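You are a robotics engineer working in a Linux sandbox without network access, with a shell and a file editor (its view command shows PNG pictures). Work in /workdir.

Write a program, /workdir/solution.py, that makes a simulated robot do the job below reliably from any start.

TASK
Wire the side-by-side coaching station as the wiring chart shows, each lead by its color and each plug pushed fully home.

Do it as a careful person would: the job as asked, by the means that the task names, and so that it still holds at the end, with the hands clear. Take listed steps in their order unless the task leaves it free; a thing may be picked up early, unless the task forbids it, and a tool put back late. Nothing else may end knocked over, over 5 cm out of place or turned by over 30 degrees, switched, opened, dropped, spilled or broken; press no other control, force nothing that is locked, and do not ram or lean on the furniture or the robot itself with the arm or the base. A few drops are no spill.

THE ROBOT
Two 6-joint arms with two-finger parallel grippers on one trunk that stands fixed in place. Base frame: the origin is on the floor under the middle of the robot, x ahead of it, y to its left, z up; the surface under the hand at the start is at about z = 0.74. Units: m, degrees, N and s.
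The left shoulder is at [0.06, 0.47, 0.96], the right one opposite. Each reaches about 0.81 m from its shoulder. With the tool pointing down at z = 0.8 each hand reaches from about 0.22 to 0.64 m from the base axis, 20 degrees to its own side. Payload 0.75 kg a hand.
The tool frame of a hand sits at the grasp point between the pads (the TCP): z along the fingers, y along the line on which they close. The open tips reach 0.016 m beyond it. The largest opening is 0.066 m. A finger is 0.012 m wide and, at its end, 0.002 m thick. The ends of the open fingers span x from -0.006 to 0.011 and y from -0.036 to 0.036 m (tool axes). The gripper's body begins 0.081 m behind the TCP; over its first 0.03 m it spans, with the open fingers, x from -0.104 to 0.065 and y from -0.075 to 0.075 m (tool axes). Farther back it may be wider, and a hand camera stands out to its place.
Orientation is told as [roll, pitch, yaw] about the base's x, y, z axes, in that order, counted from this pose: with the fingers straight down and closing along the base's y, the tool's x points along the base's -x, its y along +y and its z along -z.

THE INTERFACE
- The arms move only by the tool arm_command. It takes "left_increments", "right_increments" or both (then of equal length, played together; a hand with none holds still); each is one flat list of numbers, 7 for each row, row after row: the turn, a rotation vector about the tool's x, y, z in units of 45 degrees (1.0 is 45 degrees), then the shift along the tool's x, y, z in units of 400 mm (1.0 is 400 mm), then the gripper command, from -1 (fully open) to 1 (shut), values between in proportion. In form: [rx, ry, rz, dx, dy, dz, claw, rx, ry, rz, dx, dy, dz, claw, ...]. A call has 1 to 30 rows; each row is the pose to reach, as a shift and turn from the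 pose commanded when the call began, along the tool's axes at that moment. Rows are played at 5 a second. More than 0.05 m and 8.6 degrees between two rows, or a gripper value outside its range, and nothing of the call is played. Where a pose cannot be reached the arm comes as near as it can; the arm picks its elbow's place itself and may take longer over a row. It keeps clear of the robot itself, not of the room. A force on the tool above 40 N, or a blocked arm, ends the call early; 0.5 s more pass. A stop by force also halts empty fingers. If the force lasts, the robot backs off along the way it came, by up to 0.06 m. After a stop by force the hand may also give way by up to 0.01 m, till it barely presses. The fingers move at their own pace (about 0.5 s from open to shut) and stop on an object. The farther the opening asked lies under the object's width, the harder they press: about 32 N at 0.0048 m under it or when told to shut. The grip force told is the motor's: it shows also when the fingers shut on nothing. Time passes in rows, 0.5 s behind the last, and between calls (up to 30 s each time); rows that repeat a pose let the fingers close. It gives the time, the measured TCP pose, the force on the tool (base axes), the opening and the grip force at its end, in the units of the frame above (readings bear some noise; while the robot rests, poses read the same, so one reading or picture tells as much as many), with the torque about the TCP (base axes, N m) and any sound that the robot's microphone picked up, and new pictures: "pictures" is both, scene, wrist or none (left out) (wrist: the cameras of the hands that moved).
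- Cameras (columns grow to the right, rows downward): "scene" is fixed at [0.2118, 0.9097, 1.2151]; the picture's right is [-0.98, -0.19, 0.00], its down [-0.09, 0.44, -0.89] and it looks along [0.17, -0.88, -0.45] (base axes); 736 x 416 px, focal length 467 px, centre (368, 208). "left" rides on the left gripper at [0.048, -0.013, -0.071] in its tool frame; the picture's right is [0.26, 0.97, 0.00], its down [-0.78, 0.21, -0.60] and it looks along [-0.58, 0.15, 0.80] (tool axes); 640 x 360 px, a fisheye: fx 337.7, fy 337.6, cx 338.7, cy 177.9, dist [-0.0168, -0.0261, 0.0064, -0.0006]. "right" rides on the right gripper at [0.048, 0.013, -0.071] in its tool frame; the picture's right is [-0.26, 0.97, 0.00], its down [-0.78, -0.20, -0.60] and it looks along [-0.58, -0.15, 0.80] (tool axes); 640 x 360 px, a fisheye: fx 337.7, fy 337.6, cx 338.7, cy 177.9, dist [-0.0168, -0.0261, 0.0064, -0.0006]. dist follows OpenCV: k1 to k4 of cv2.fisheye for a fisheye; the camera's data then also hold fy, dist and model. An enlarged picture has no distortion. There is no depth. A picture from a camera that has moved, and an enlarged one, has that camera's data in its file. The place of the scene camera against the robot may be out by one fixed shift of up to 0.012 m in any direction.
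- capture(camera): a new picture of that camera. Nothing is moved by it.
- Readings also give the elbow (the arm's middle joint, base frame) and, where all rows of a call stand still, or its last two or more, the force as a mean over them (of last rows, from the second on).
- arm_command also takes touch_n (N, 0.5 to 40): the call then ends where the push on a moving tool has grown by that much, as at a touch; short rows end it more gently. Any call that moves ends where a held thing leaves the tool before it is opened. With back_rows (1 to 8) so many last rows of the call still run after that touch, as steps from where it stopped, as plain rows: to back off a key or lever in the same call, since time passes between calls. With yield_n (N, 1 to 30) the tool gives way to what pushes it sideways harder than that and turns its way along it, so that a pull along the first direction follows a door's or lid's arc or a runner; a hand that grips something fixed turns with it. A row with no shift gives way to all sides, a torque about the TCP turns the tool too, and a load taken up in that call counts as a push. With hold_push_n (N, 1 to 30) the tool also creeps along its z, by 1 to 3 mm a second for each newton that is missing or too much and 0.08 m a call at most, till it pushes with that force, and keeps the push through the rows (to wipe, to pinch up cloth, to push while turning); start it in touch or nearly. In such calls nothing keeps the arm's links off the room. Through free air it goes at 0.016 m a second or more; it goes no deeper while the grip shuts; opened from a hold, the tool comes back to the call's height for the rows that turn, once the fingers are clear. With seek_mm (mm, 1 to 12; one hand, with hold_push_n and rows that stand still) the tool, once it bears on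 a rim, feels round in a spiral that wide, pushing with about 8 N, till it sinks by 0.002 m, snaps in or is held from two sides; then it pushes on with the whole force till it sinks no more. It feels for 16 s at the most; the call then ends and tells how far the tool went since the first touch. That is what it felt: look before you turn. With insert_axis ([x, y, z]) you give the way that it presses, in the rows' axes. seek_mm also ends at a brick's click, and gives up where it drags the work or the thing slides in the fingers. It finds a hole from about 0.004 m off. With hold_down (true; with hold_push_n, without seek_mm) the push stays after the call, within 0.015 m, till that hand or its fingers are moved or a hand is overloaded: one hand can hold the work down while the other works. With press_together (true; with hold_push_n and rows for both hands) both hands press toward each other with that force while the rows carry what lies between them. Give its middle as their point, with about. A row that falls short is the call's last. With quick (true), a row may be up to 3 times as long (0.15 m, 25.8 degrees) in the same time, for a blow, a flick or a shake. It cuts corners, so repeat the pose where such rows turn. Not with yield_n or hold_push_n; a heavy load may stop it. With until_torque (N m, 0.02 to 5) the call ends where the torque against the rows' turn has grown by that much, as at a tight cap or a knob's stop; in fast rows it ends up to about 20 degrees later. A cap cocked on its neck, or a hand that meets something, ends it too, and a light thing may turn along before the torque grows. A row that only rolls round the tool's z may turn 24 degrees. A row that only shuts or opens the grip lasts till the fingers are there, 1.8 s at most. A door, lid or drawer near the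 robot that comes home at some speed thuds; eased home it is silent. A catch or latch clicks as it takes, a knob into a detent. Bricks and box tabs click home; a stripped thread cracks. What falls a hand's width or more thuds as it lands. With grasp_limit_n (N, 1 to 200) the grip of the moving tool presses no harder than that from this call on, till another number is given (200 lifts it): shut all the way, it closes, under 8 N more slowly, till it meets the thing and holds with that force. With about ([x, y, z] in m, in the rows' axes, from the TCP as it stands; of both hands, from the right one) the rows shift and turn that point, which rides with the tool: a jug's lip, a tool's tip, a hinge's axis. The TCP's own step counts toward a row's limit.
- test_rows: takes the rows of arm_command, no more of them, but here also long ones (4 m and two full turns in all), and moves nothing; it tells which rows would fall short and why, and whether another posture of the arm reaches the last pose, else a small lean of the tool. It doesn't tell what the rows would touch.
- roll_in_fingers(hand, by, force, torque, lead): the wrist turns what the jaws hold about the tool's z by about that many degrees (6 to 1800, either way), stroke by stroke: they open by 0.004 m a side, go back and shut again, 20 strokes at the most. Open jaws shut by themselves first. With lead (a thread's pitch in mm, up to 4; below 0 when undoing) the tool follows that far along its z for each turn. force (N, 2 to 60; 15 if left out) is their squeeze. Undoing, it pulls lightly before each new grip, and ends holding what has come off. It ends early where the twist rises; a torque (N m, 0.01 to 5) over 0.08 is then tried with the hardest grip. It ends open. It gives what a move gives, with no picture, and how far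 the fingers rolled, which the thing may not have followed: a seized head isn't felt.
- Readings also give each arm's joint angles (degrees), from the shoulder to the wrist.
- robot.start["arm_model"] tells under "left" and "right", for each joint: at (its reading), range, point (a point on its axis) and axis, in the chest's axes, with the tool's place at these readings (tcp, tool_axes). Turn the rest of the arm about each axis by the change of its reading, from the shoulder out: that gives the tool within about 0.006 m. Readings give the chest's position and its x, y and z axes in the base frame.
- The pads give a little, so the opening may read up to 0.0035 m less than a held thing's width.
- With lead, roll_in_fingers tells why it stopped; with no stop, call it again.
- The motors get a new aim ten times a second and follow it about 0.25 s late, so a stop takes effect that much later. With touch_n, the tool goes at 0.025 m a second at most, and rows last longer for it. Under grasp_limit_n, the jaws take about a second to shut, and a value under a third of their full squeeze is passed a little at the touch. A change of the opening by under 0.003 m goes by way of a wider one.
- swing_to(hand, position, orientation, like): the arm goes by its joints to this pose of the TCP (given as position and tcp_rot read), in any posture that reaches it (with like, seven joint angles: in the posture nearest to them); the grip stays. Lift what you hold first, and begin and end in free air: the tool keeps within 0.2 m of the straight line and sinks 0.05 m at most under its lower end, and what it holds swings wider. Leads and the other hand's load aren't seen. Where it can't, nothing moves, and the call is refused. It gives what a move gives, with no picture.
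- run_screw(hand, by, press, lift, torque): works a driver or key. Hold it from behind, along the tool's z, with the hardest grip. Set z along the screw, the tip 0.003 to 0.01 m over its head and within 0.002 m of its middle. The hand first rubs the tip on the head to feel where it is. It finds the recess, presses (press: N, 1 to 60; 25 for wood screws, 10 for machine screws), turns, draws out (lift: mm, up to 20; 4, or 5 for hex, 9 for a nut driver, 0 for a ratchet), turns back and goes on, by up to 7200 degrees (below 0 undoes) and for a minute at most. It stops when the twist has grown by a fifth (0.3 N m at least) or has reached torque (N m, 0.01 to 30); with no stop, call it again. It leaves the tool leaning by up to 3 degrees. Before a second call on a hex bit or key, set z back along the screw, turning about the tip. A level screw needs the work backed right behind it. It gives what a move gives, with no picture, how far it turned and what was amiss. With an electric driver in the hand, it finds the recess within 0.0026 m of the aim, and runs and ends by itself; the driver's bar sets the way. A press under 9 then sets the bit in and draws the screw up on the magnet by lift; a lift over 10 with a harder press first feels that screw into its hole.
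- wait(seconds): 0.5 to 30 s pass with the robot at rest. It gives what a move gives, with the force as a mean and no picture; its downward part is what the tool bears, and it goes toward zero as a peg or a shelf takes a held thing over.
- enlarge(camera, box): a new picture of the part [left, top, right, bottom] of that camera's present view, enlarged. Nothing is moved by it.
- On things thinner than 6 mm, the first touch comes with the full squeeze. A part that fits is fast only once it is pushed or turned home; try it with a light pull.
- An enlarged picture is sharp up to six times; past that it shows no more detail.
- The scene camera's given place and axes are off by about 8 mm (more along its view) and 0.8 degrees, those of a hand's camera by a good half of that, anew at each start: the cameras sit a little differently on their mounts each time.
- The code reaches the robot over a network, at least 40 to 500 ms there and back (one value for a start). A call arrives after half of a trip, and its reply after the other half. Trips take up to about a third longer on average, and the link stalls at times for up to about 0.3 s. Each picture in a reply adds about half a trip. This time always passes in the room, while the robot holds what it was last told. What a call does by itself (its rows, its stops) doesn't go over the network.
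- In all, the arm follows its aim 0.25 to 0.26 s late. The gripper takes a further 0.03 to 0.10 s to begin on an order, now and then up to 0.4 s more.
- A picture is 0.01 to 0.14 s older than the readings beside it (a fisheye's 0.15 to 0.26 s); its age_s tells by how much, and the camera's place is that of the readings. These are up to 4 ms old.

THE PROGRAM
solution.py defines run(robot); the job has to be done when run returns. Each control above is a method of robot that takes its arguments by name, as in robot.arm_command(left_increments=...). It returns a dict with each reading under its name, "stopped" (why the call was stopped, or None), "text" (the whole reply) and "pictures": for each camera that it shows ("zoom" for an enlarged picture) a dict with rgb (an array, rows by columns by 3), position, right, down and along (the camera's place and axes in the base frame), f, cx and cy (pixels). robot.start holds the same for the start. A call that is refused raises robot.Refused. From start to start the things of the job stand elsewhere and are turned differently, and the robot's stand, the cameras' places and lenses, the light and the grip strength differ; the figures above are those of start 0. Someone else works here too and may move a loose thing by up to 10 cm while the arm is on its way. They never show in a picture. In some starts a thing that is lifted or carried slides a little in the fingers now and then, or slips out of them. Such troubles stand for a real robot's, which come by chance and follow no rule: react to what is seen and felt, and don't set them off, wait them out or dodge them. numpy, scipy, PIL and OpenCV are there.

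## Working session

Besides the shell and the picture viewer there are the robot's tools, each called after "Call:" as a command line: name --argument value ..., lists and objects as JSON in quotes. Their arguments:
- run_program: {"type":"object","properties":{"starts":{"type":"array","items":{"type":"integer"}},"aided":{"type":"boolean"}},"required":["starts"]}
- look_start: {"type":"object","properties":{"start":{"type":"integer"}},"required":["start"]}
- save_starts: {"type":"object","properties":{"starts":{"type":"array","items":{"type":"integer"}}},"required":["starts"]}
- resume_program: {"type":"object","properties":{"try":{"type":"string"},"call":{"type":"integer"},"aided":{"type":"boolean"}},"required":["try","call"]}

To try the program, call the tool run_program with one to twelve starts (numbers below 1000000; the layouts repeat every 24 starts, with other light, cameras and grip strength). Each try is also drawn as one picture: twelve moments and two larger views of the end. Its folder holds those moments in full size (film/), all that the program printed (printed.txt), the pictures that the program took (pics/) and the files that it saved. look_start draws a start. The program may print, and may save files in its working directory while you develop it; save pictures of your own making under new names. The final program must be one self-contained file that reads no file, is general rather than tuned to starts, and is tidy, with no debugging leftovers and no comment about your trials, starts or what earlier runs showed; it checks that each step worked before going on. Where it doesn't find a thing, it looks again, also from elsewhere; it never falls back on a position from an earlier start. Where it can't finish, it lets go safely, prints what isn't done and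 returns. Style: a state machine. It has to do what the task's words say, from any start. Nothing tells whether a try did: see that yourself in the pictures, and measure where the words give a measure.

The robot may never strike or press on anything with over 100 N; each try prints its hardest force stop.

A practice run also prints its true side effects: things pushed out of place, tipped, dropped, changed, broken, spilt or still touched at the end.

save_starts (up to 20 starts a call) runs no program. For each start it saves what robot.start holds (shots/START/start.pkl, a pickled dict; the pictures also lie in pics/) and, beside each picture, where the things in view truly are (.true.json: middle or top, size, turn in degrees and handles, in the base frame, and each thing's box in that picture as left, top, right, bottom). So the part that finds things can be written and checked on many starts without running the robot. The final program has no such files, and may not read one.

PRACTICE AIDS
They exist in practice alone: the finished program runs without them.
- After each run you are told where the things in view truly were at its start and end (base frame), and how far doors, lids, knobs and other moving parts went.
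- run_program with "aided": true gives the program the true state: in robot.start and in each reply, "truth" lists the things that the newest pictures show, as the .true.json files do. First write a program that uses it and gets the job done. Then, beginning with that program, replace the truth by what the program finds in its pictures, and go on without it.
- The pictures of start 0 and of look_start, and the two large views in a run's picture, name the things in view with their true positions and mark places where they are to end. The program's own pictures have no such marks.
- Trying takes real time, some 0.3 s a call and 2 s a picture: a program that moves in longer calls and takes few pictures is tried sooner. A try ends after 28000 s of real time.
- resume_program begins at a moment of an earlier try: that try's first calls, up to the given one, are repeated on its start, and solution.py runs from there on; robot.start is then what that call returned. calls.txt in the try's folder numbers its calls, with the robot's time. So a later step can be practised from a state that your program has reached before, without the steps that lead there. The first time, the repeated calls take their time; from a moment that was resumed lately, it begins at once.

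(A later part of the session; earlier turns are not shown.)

```bash
cd /workdir; ls; ls src dev; wc -l src/*; cat src/80_job.py
```

```text
dev
pics
runs
shots
solution.py
src
start0
v
dev:
W.pkl
an1.py
an2.py
an3.py
b.py
base0.py
build.sh
c.py
cal.pkl
cal2.pkl
cand.py
cand0.pkl
cand1.pkl
d14.pkl
det.pkl
det.py
ds.py
e1.py
e2.py
e3.py
e4.py
e5.py
ed.py
exp1.py
exp2.py
exp3.py
exp4.py
feat.pkl
feat.py
final.py
fing.py
fing2.py
fm.py
fx.txt
h1.py
h10.py
h2.py
h3.py
h4.py
h5.py
h6.py
h7.py
h8.py
h9.py
hv.py
ih.pkl
ih.py
ih2.py
ins.py
kin0.py
lg.sh
lib.py
lib_v2.py
lint.py
m1.py
m2.py
mk.py
mont.py
nm.py
ortho.py
ortho2.py
ortho3.py
p1.py
p2.py
p3.py
p4.py
pdim.py
pit.py
plugs.pkl
prof.py
scene.py
sfm.py
sfm0.pkl
sfm17.pkl
sfmb0.pkl
sfmb17.pkl
sfmc0.pkl
show.py
src_v2
src_v3
src_v4
stat.py
stations.pkl
stop.py
survey.py
t1.py
t10.py
t11.py
t2.py
t3.py
t4.py
t5.py
t6.py
t7.py
t8.py
t9.py
tipstat.py
util.py
vw.sh
z.py

src:
00_head.py
05_dev.py
10_models.py
20_view.py
30_station.py
35_chart.py
40_plugs.py
50_kin.py
60_arm.py
70_plan.py
80_job.py
    91 src/00_head.py
    47 src/05_dev.py
   121 src/10_models.py
   280 src/20_view.py
    88 src/30_station.py
    43 src/35_chart.py
   247 src/40_plugs.py
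   121 src/50_kin.py
   239 src/60_arm.py
   310 src/70_plan.py
   461 src/80_job.py
  2048 total
# ---------------------------------------------------------------- the job

PATIENCE = 16  # setbacks with one lead before it is given up
MOST_STEPS = 900
MOST_INTERRUPTIONS = 20
# For the left arm: where along the devices it looks, its camera's heading and dip in degrees, and its distance.
CALIBRATION_VIEWS = ((250, 0, 55, 340), (150, -30, 50, 320), (50, -55, 42, 300), (320, 35, 62, 280),
                     (200, -10, 70, 300), (300, -20, 45, 340), (100, -40, 60, 360), (220, 20, 50, 380))


class Job:
    """The state machine: each state is a method that returns the next one."""

    def __init__(self, robot):
        self.robot, self.table = robot, Table()
        station = find_station(robot.start["pictures"]["scene"])
        self.arms = [Arm(robot, name, station) for name in ("left", "right")]
        self.arm = self.arms[1]  # the arm that is over the table; the other is parked
        self.wiring = {}  # socket: colour
        self.confirmed = set()  # sockets whose plug was seen home since a lead was last moved
        self.snapped = set()  # sockets whose plug was heard to snap in
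        self.setbacks, self.presses = Counter(), Counter()
        self.last_seen = {colour: [] for colour in SHAPES}  # colour: where its loose plugs were when the lead was last moved, the one taken first
        self.colour = self.socket = self.grasp = self.stuck = self.tow = self.home = None
        self.held = None  # what is in the fingers, with its pose in the tool's axes
        self.misses, self.tipping = 0, 1

    def run(self):
        state, interruptions = self.calibrate, 0
        for _ in range(MOST_STEPS):
            note("==", state.__name__, self.colour, self.socket and self.socket.name, self.setbacks[self.colour])  #DEV
            if _state["t"] > DEV_LIMIT or state.__name__ == DEV_STOP: break  #DEV
            try:
                state = state()
            except (Interrupted, self.robot.Refused) as reason:
                self.setback(f"a move was interrupted ({reason})")
                state, interruptions = self.recover, interruptions + 1
            except Exception: import traceback; note("!! BUG", traceback.format_exc().replace("\n", " | ")[-700:]); state, interruptions = self.recover, interruptions + 5  #DEV
            if state is None or interruptions > MOST_INTERRUPTIONS:
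                break
        self.finish()

    def finish(self):
        """Lets go, takes the hand clear and tells what is not done."""
        for step in [self.put_back] * self.holding + [self.let_go] * (self.arm.opening == 0) + [self.arm.park]:
            try:
                step()
            except (Interrupted, self.robot.Refused) as reason:
                print("A last move was interrupted:", reason)
        missing = [f"{colour} lead into {socket.name}" for socket, colour in self.wiring.items() if socket not in self.confirmed]
        if missing or not self.wiring:
            print("Not done, or not seen done:", ", ".join(missing) or "all leads; the chart was not read")
        else:
            print("All plugs are home.")

    def use(self, arm):
        if arm is not self.arm:
            self.arm.park()
        self.arm = arm
        return arm

    def face(self, point, distance, heading, dip, arms=None):
        """Takes a hand to where its camera sees the point from about that direction (degrees)."""
        options = []
        for arm, swing, nod in product(arms or self.arms, (0, -25, 25, -50, 50, -80, 80, 180), (0, -12, 12, -25)):
            pose = arm.viewing(point, (heading + swing) * DEG, (dip + nod) * DEG, distance)
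            change = min(abs(swing), 220 - abs(swing)) / 50 + abs(nod) / 20 + 1.5 * (arm is not self.arm)
            options.append((arm.strain(pose) + change + 20 - self.table.clearance(pose, OPEN), arm, pose))
        _, arm, pose = min(options, key=lambda option: option[0])
        self.use(arm).opening = OPEN
        arm.fly(pose)
        return arm

    def setback(self, reason, weight=1.0):
        self.setbacks[self.colour] += weight
        return note("!!", reason)  #DEV
        print(f"{self.colour} lead: {reason}" if self.colour else reason)

    def vacant(self, colour):
        return [socket for socket, wired in self.wiring.items() if wired == colour and socket not in self.table.seated]

    # States that look round

    def calibrate(self):
        """Calibrates each arm against the devices."""
        for arm in self.arms:
            learnt, finger_views = 0, []
            for y, heading, dip, distance in CALIBRATION_VIEWS:
                focus = np.array([0, arm.side * y, SOCKET_HEIGHT])
                self.face(focus, distance, arm.side * heading, dip, [arm])
                mounted = arm.find_mount(finger_views)
                learnt += arm.learn_from(arm.look(focus, 170), focus)
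                if learnt >= 4 and mounted:
                    break
        return self.read_chart

    def read_chart(self):
        """Reads from the chart which colour goes into which socket."""
        for y, heading, dip in ((0, 25, 30), (120, -25, 30), (-120, 10, 35), (60, 40, 25), (-60, -40, 25)):
            guess = BEHIND_DEVICES.shifted(y * Y)
            arm = self.face(guess.p, 520, heading, dip)
            chart = find_chart(arm.look(guess.p, 360), guess, spread((3, 1, 5), (25, 80, 10)))
            if chart:
                view = arm.look(chart.p, 240)
                chart = find_chart(view, chart, spread(1, 5))
            if chart and (wiring := read_wiring(view, chart)):
                self.wiring = wiring
                note("wiring", list(wiring.values()))  #DEV
                return self.survey
        return None

    def survey(self):
        """Looks over the table for all plugs."""
        for y in (-290, -110, 70, 250, 430):
            self.scan(np.array([-115, y, 0]), 70, SHAPES)
        return self.choose

    def scan(self, point, heading, colours):
        view = self.face(point, 300, -np.copysign(heading, point[1]), 72).look(point, 175)
        self.arm.learn_from(view, np.array([0, np.clip(point[1], -360, 360), SOCKET_HEIGHT]))
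        return view, self.table.update(view, colours)

    def search(self):
        """Looks for the lead's loose plugs, each time where they are likeliest to be."""
        hints = self.last_seen[self.colour] + [plug.middle for plug in self.table.plugs(self.colour)]
        search = Search(self.colour, hints, [socket.centre for socket in self.vacant(self.colour)])
        for count in range(9):
            heading = (70, 70, 20, 110)[(count + int(self.setbacks[self.colour])) % 4]
            search.take_in(*self.scan(search.likeliest, heading, [self.colour] if count else SHAPES))
            if self.table.all_found(self.colour):
                break
        return self.choose_grasp

    # States that take a plug

    def choose(self):
        """Picks the lead to go on with: a begun one, or one that lies near the devices and on top of the others."""
        table = self.table

        def turn_of(colour):
            plugs, ends = table.plugs(colour), [socket.y for socket, wired in self.wiring.items() if wired == colour]
            others = [plug for other in SHAPES if other != colour for plug in table.plugs(other)]
            burying = sum(table.buries(socket, others) for socket in self.vacant(colour))
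            covered = sum(table.in_the_way(plug)[0] for plug in plugs) + 2.3 * any(plug.under & set(leads) for plug in plugs)
            distance = -max((plug.middle[0] for plug in plugs), default=-150)
            begun = (colour == self.colour) + (table.unplugged(colour) == 1)
            return self.setbacks[colour] // 4, distance + 0.2 * np.ptp(ends) + 150 * (burying + covered - begun)

        leads = [colour for colour in SHAPES if table.unplugged(colour) and self.setbacks[colour] < PATIENCE]
        if not leads:
            return self.inspect
        note("order", *[f"{c}:{turn_of(c)[1]:.0f}" for c in leads])  #DEV
        self.colour, self.tow = min(leads, key=turn_of), None
        table.whim = min(self.setbacks[self.colour] / 2, 2)
        return self.choose_grasp if table.all_found(self.colour) else self.search

    def choose_grasp(self):
        """Picks the plug, its socket and the grasp.

        The plug nearer the devices goes first, as the stiff cable would drag it against them otherwise,
        and into the socket that leaves the cable uncrossed.
        """
        table, options = self.table, []
        plugs, sockets = table.plugs(self.colour), self.vacant(self.colour)
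        for plug in plugs:
            others = [other for other in plugs if other is not plug]
            dragging = sum(ramp(other.middle[0], -170, -110) * ramp(other.middle[0] - plug.middle[0], 5, 25) for other in others)
            hindrance, failures = table.in_the_way(plug)[0], table.failures(plug)
            trouble = 12 * dragging - 4 * table.trust(plug)
            options.append((trouble + 11, plug, None, None))
            for socket in sockets:
                direct = table.direct_grasp(self.arms, plug, socket)
                grasp = direct or table.any_grasp(self.arms, plug)
                crossed = sum(plug.footprint.inv(other.middle)[1] for other in others) * sum(end.y - socket.y for end in sockets) < -1
                if grasp:
                    cost = min(grasp.cost, 4) + 3 * (direct is None) + 4 * crossed + 4 * table.buries(socket, others)
                    options.append((trouble + cost + 8 * hindrance + 5.5 * (failures % 3), plug, grasp, socket))
        _, self.stuck, self.grasp, self.socket = min(options, key=lambda option: option[0], default=(None,) * 4)
        if self.grasp: note("grasp", self.grasp.arm.name, self.grasp.plug.middle, self.grasp.plug.pose.heading / DEG, "lean", self.grasp.lean / DEG, "roll", self.grasp.roll / DEG, self.grasp.backward, _)  #DEV
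        return self.approach if self.grasp else self.choose_cord

    def choose_cord(self):
        """For a plug that is out of sight or cannot be gripped, picks a piece of its cable to draw it out by."""
        self.setback("a plug cannot be gripped where it lies" if self.stuck else "no loose plug is in sight", 0.5)
        options = self.tows_from_loose(self.stuck) if self.stuck else []
        for socket, colour in self.table.seated.items():
            if colour == self.colour and not options:
                options = self.tows_from_seated(Plug(colour, Pose(p=socket.centre)))
        if not options:
            return self.choose
        _, self.grasp, self.tow = min(options, key=lambda option: option[0])
        note("cord", self.grasp.arm.name, self.grasp.plug.middle, self.grasp.plug.pose.heading / DEG, "lean", self.grasp.lean / DEG, "roll", self.grasp.roll / DEG, self.grasp.backward, self.tow)  #DEV
        return self.approach

    def look_behind(self, plug, distance):
        """Looks at the cable this far behind a plug: the view, and the lead's loose plugs in it."""
        point = plug.footprint(-distance * X)
        heading = -np.copysign(70, point[1]) + 40 * self.table.whim * self.table.random.uniform(-1, 1)
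        view = self.face(point, 300, heading, 75).look(point, 190)
        return view, self.table.update(view, [plug.colour])

    def tows_from_loose(self, plug):
        view, found = self.look_behind(plug, 60)
        self.table.failed.append(plug)
        self.table.forget(plug)
        plug = next((other for other in found if other.is_at(plug, 12)), plug)
        return self.table.tows(self.arms, follow_cord(view, plug), plug.colour, Tow(plug.middle, 25))

    def tows_from_seated(self, plug):
        path = follow_cord(self.look_behind(plug, 130)[0], plug)
        path = path[np.cumprod(path[:, 0] > -265) > 0][::-1]
        return self.table.tows(self.arms, path, plug.colour, Tow(path[0], CORD_LENGTH + 25 - 5 * len(path)))

    def approach(self):
        """Hovers over the plug, sees just how it lies and makes sure that the grasp suits that."""
        table, grasp, arm = self.table, self.grasp, self.use(self.grasp.arm)
        arm.opening, expected = 44, grasp.plug
        arm.fly(grasp.hover)
        view = arm.look(expected.middle, 60)
        plug = table.close_look(view, expected)
        mark([view], *(("cord", plug.pose @ Pose(p=(-13, 0, 0))) if self.tow else (self.colour, plug.pose))); truth_note("hover", arm, plug.pose, self.colour); note("close", plug.score)  #DEV
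        if plug.score < (0.27 if self.tow else 0.42):
            table.failed.append(expected)
            self.setback("it is not where it was seen", 0.25)
            return self.choose
        grasp.plug, grasp.along, grasp.covered = plug, table.in_the_way(plug)[1], crossed_by_cable(view, plug)
        grasp.room = TIGHT_ROOM if table.beside(plug, grasp.along, 13) > 0.06 or table.failures(plug) % 2 else JAW_ROOM
        note("hindrance", *table.in_the_way(plug), "pitch", plug.pitch / DEG, "roll", plug.roll / DEG, "covered", grasp.covered, "room", grasp.room)  #DEV
        unmoved = np.all(abs(expected.footprint.step_to(plug.footprint)) < spread(15, 12))
        if unmoved and abs(wrap(2 * (plug.roll - expected.roll))) < 30 * DEG and abs(plug.pitch - expected.pitch) < 12 * DEG:
            if table.grasp_cost(grasp) < np.inf and arm.can_reach(grasp.pose(JAW_ROOM, 1)):
                return self.take
            table.failed.append(plug)
        self.setback("it does not lie as it seemed to", 0.25)
        return self.choose

    def take(self):
        """Lowers the fingertips to the table either side of the plug and grips it."""
        grasp, arm, plug, table = self.grasp, self.arm, self.grasp.plug, self.table
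        arm.opening = grasp.width + grasp.room
        for height in (24, 19, 15):
            arm.go(grasp.pose(grasp.room, height), pace=0.4)
            if abs(arm.pose.step_to(grasp.pose(grasp.room, height))[4]) < grasp.room / 6:
                break
        self.confirmed.clear()
        self.last_seen[self.colour] = [plug.middle] + [other.middle for other in table.plugs(self.colour) if other is not plug]
        table.loose = [other for other in table.loose if other.colour != self.colour]
        room = 3 if grasp.roll else TIGHT_ROOM  # a rolled hand gets deep enough only with its fingers close together
        above, goal = grasp.pose(grasp.room, 2.5 if grasp.roll else 5), grasp.pose(room)
        arm.go(above, pace=0.2, free=False)
        if arm.pose.p[2] > above.p[2] + 3.5 and arm.force[2] > 10:
            table.failed.append(plug)
            self.setback("a finger came down on something")
            return self.let_go
        arm.opening = grasp.width + room
        if grasp.roll:
            arm.grip(arm.opening)
        for height in (0, -1.5, -3):
            arm.go(goal.shifted(height * Z), pace=0.2, free=False)
            if arm.pose.p[2] < goal.p[2] + 1.2 or arm.force[2] > 9:
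                break
        aloft = max(arm.pose.p[2] - goal.p[2], 0)
        arm.grip(0)
        self.held, self.misses = replace(plug, pose=goal.shifted(aloft * Z).inv @ grasp.axis), 0
        truth_note("gripped", arm, arm.pose @ self.held.pose, self.colour); note("aloft", aloft, arm.gap)  #DEV
        if (self.holding or self.tow) and arm.thickness < plug.shape.width + 2.5:  # a cable may be caught above the shut tips
            return self.lift
        table.failed.append(plug)
        self.setback("something else is between the fingers" if self.holding else "the fingers shut on nothing")
        return self.let_go

    @property
    def holding(self):
        return self.held is not None and self.arm.thickness > 0.6 * self.held.shape.height

    def lift(self):
        """Draws the plug out from under a cable that crosses it, lifts it and sees how it sits in the fingers."""
        arm, grasp, held = self.arm, self.grasp, self.held
        if self.tow:
            arm.go(arm.pose.shifted(20 * Z), pace=0.3)
            self.table.failed.append(grasp.plug)
            return self.put_down
        back = -40 * grasp.covered * grasp.plug.footprint.R[:, 0]
        if self.table.clearance(arm.pose.shifted(back), 20) < 2 or arm.strain(grasp.hover.shifted(back)) == np.inf:
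            back = 0 * back
        arm.go(arm.pose.shifted(4 * Z), arm.pose.shifted(back + 12 * Z), grasp.hover.shifted(back), pace=0.3)
        if not self.holding:
            self.table.failed.append(grasp.plug)
            self.setback("the plug slipped out")
            return self.let_go
        if abs(arm.thickness - held.shape.width) > 0.8:
            self.setback("the plug is not held by its sides")
            return self.put_down
        if not grasp.backward:
            view = arm.look_at_held(arm.pose(held.middle), 45)
            seen = held_plug(view, replace(held, pose=arm.pose @ held.pose), 0.04)
            mark([view], self.colour, seen.pose); note("lifted", seen.score, held.pose.step_to(arm.pose.inv @ seen.pose) / spread(1, 1)); truth_note("lifted", arm, seen.pose, self.colour)  #DEV
            if seen.score > 0.25:
                held.pose = arm.pose.inv @ seen.pose
        return self.carry if self.find_home() else self.put_down

    def find_home(self):
        """Works out the held plug's pose in its socket. Tells whether the hand can bring it there as it holds it."""
        tool = self.held.pose.inv
        strain, self.home = entry(self.arm, self.socket, tool)
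        return strain < np.inf and self.table.clearance(self.home @ tool, 24) > 0.5 and (self.home @ tool)(np.vstack(HAND))[:, 2].min() > 8

    # States that plug it in

    def carry(self):
        """Takes the plug to just in front of its socket."""
        self.arm.fly(self.home.shifted(-31 * X) @ self.held.pose.inv, height=65, pace=0.7)
        return self.align

    def align(self):
        """Sees the plug and the socket together, and brings the tip up to the hole with all joints going forward."""
        arm, socket, held = self.arm, self.socket, self.held
        if not self.holding:
            self.setback("the plug slipped out")
            return self.let_go
        view = arm.look_at_held(socket.centre - 20 * X, 60)
        finger = view.hidden
        view.hidden = view.built | view.cover([part.at(arm.pose @ held.pose) for part in held.parts], 2.5)
        arm.learn_from(view, socket.centre)
        view.hidden, view.maps, tool = finger, {}, view.pose @ arm.mount.inv
        seen = held_plug(view, replace(held, pose=tool @ held.pose), 0.04 if self.misses else 0.1)
        mark([view], self.colour, seen.pose); note("in hand", seen.score, held.pose.step_to(tool.inv @ seen.pose) / spread(1, 1)); truth_note("align", arm, seen.pose, self.colour)  #DEV
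        if seen.score > 0.25:
            held.pose = tool.inv @ seen.pose
        if self.misses > (2 if seen.score > 0.36 else 0) or not self.find_home():
            self.setback("the plug does not go in as it is held")
            return self.put_down
        touch = arm.pose @ tool.inv @ self.home @ Pose(p=-held.shape.tip[0] * X) @ held.pose.inv
        for tolerance in (0.9, 1.1, 1.3, 1.5):
            for back in (11.5, 7, 2.5):
                arm.go(touch.shifted(-back * X), pace=0.3)
            if np.linalg.norm((arm.pose @ held.pose).p[1:] - (touch @ held.pose).p[1:]) < tolerance:
                break
        truth_note("before", arm, Pose(p=socket.centre - held.shape.tip[0] * X) @ held.pose.inv @ touch.inv @ arm.pose @ held.pose, self.colour)  #DEV
        return self.insert

    def insert(self):
        """Pushes the plug in till it snaps home, or backs off if it does not get there."""
        arm, socket, seated = self.arm, self.socket, self.table.seated
        seated[socket] = self.colour
        self.snapped.discard(socket)
        for force, seek in ((19, 1.5 + self.misses), (24, 4)):
            if arm.push(force, seek):
                truth_note("pushed", arm, arm.pose @ self.held.pose, self.colour)  #DEV
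                self.snapped.add(socket)
                del self.last_seen[self.colour][0]
                return self.let_go
            truth_note("pushed", arm, arm.pose @ self.held.pose, self.colour)  #DEV
            off = (arm.pose @ self.held.pose).p - socket.centre
            if not -0.5 * self.held.shape.tip[0] < off[0] < 4 or np.linalg.norm(off[1:]) > 4:
                mark([arm.look(self.socket.centre - 10 * X, 30)], self.colour, arm.pose @ self.held.pose)  #DEV
                arm.go(self.home.shifted(-31 * X) @ self.held.pose.inv, pace=0.2, rest=1)
                if not self.holding:
                    break
                del seated[socket]
                self.misses += 1
                return self.align
        self.let_go()
        return self.check

    def put_down(self):
        """Lays down what is held where the plug can be taken better; one held by its flat faces is rolled to tip over."""
        arm, held = self.arm, self.held
        if self.tow:
            pose = self.table.towing_place(arm, held, self.tow)
        else:
            on_side = not held.shape.round and abs(arm.thickness - held.shape.height) < 1
            lay = self.grasp.plug.roll
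            if on_side:
                self.tipping = -np.sign(lay) if 20 * DEG < abs(lay) < 80 * DEG else -self.tipping
            pose = self.table.resting_place(self.arms, arm, held, self.socket, on_side * self.tipping * 54 * DEG)
        self.setbacks[self.colour] += 0.4
        if pose is None:
            return self.put_back
        self.last_seen[self.colour][0] = self.tow.landing(pose.p) if self.tow else pose.p
        arm.fly(pose.shifted(15 * Z), height=25 if self.tow else 45, pace=0.6)
        arm.go(pose, pace=0.2, free=False)
        return self.let_go

    def put_back(self):
        """Lays what is held back where it was taken."""
        self.table.failed.append(self.grasp.plug)
        self.held = None
        self.arm.fly(self.grasp.pose(JAW_ROOM, 20), height=45, pace=0.4)
        self.arm.go(self.grasp.pose(JAW_ROOM, 4), pace=0.2, free=False)
        return self.let_go

    def let_go(self):
        """Opens the fingers a little and takes them clear: a rolled hand sideways first, any other straight up."""
        arm = self.arm
        arm.grip(np.clip(arm.gap + 10, 18, 32))
        self.held, back = None, -arm.pose.R[:, 2]
        if abs(arm.pose.R[2, 1]) > 0.6:
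            arm.shift(25 * back * (1, 1, 0.2), 45 * back + 30 * Z)
        else:
            arm.shift(18 * Z + 4 * back, 30 * back + (90 if self.tow else 30) * Z)
        return self.choose

    def recover(self):
        """After an interrupted move: lays back what is still held, or else lets go and lifts the hand."""
        if self.holding:
            return self.put_back
        self.let_go()
        return self.choose if self.wiring else self.calibrate

    # States that check the work

    def inspect(self):
        """Has each plug checked that has not been seen home since a lead was last moved."""
        due = [socket for socket in self.table.seated if socket not in self.confirmed and self.presses[socket] < 5]
        self.socket = max(due, key=lambda socket: self.arm.side * socket.y, default=None)
        return self.check if due else None

    def check(self):
        """Looks along the devices' front at how deep the plug sits in its socket, and at its neighbours."""
        socket, seated = self.socket, self.table.seated
        point = socket.centre - 10 * X - 40 * self.arm.side * Y
        view = self.face(point, 220, -np.copysign(80, socket.y), 68).look(point, 95)
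        self.arm.learn_from(view, socket.centre)
        seen = {other: seated_plug(view, other, seated[other]) for other in seated if abs(other.y - point[1]) < 65}
        for other, plug in seen.items():
            tried = other in self.snapped or self.presses[other]
            if tried and plug.score > 0.35 and plug.pose.p[0] > -1.1 - 0.3 * min(self.presses[other], 2):
                self.confirmed.add(other)
        if socket in self.confirmed:
            return self.choose
        self.colour = seated[socket]
        if seen[socket].score > 0.25:
            self.setback("the plug is not fully home")
            self.grasp = Grasp(self.arm, seen[socket], 0, 0)
            return self.press
        del seated[socket]
        self.last_seen[self.colour], self.presses[socket] = [socket.centre - 50 * X], 0
        self.setback("the plug is not in its socket")
        return self.choose

    def press(self):
        """Grips a plug that stands out of its socket, by turns at its body and behind it, and pushes it home."""
        socket, plug = self.socket, self.grasp.plug
        self.presses[socket] += 1
        along = -BODY_LENGTH - 8 if self.presses[socket] % 2 else GRIP_AT - 2
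        grips = [(arm, Pose(p=plug.pose.p) @ grip_pose(lean, 6, along), lean) for arm, lean in product(self.arms, LEANS)]
        arm, pose, _ = min(grips, key=lambda grip: grip[0].strain(grip[1].shifted(10 * X)) + abs(grip[2] - 26 * DEG))
        self.use(arm).opening = plug.across + JAW_ROOM
        arm.fly(pose.shifted((-12, 0, 35)))
        for offset in ((-8, 0, 18), (-4, 0, 1), (0, 0, 0)):
            arm.go(pose.shifted(offset), pace=0.3)
        arm.grip(0)
        arm.push(24, 4)
        self.let_go()
        return self.check


def run(robot):
    Job(robot).run()
    flush()  #DEV
```

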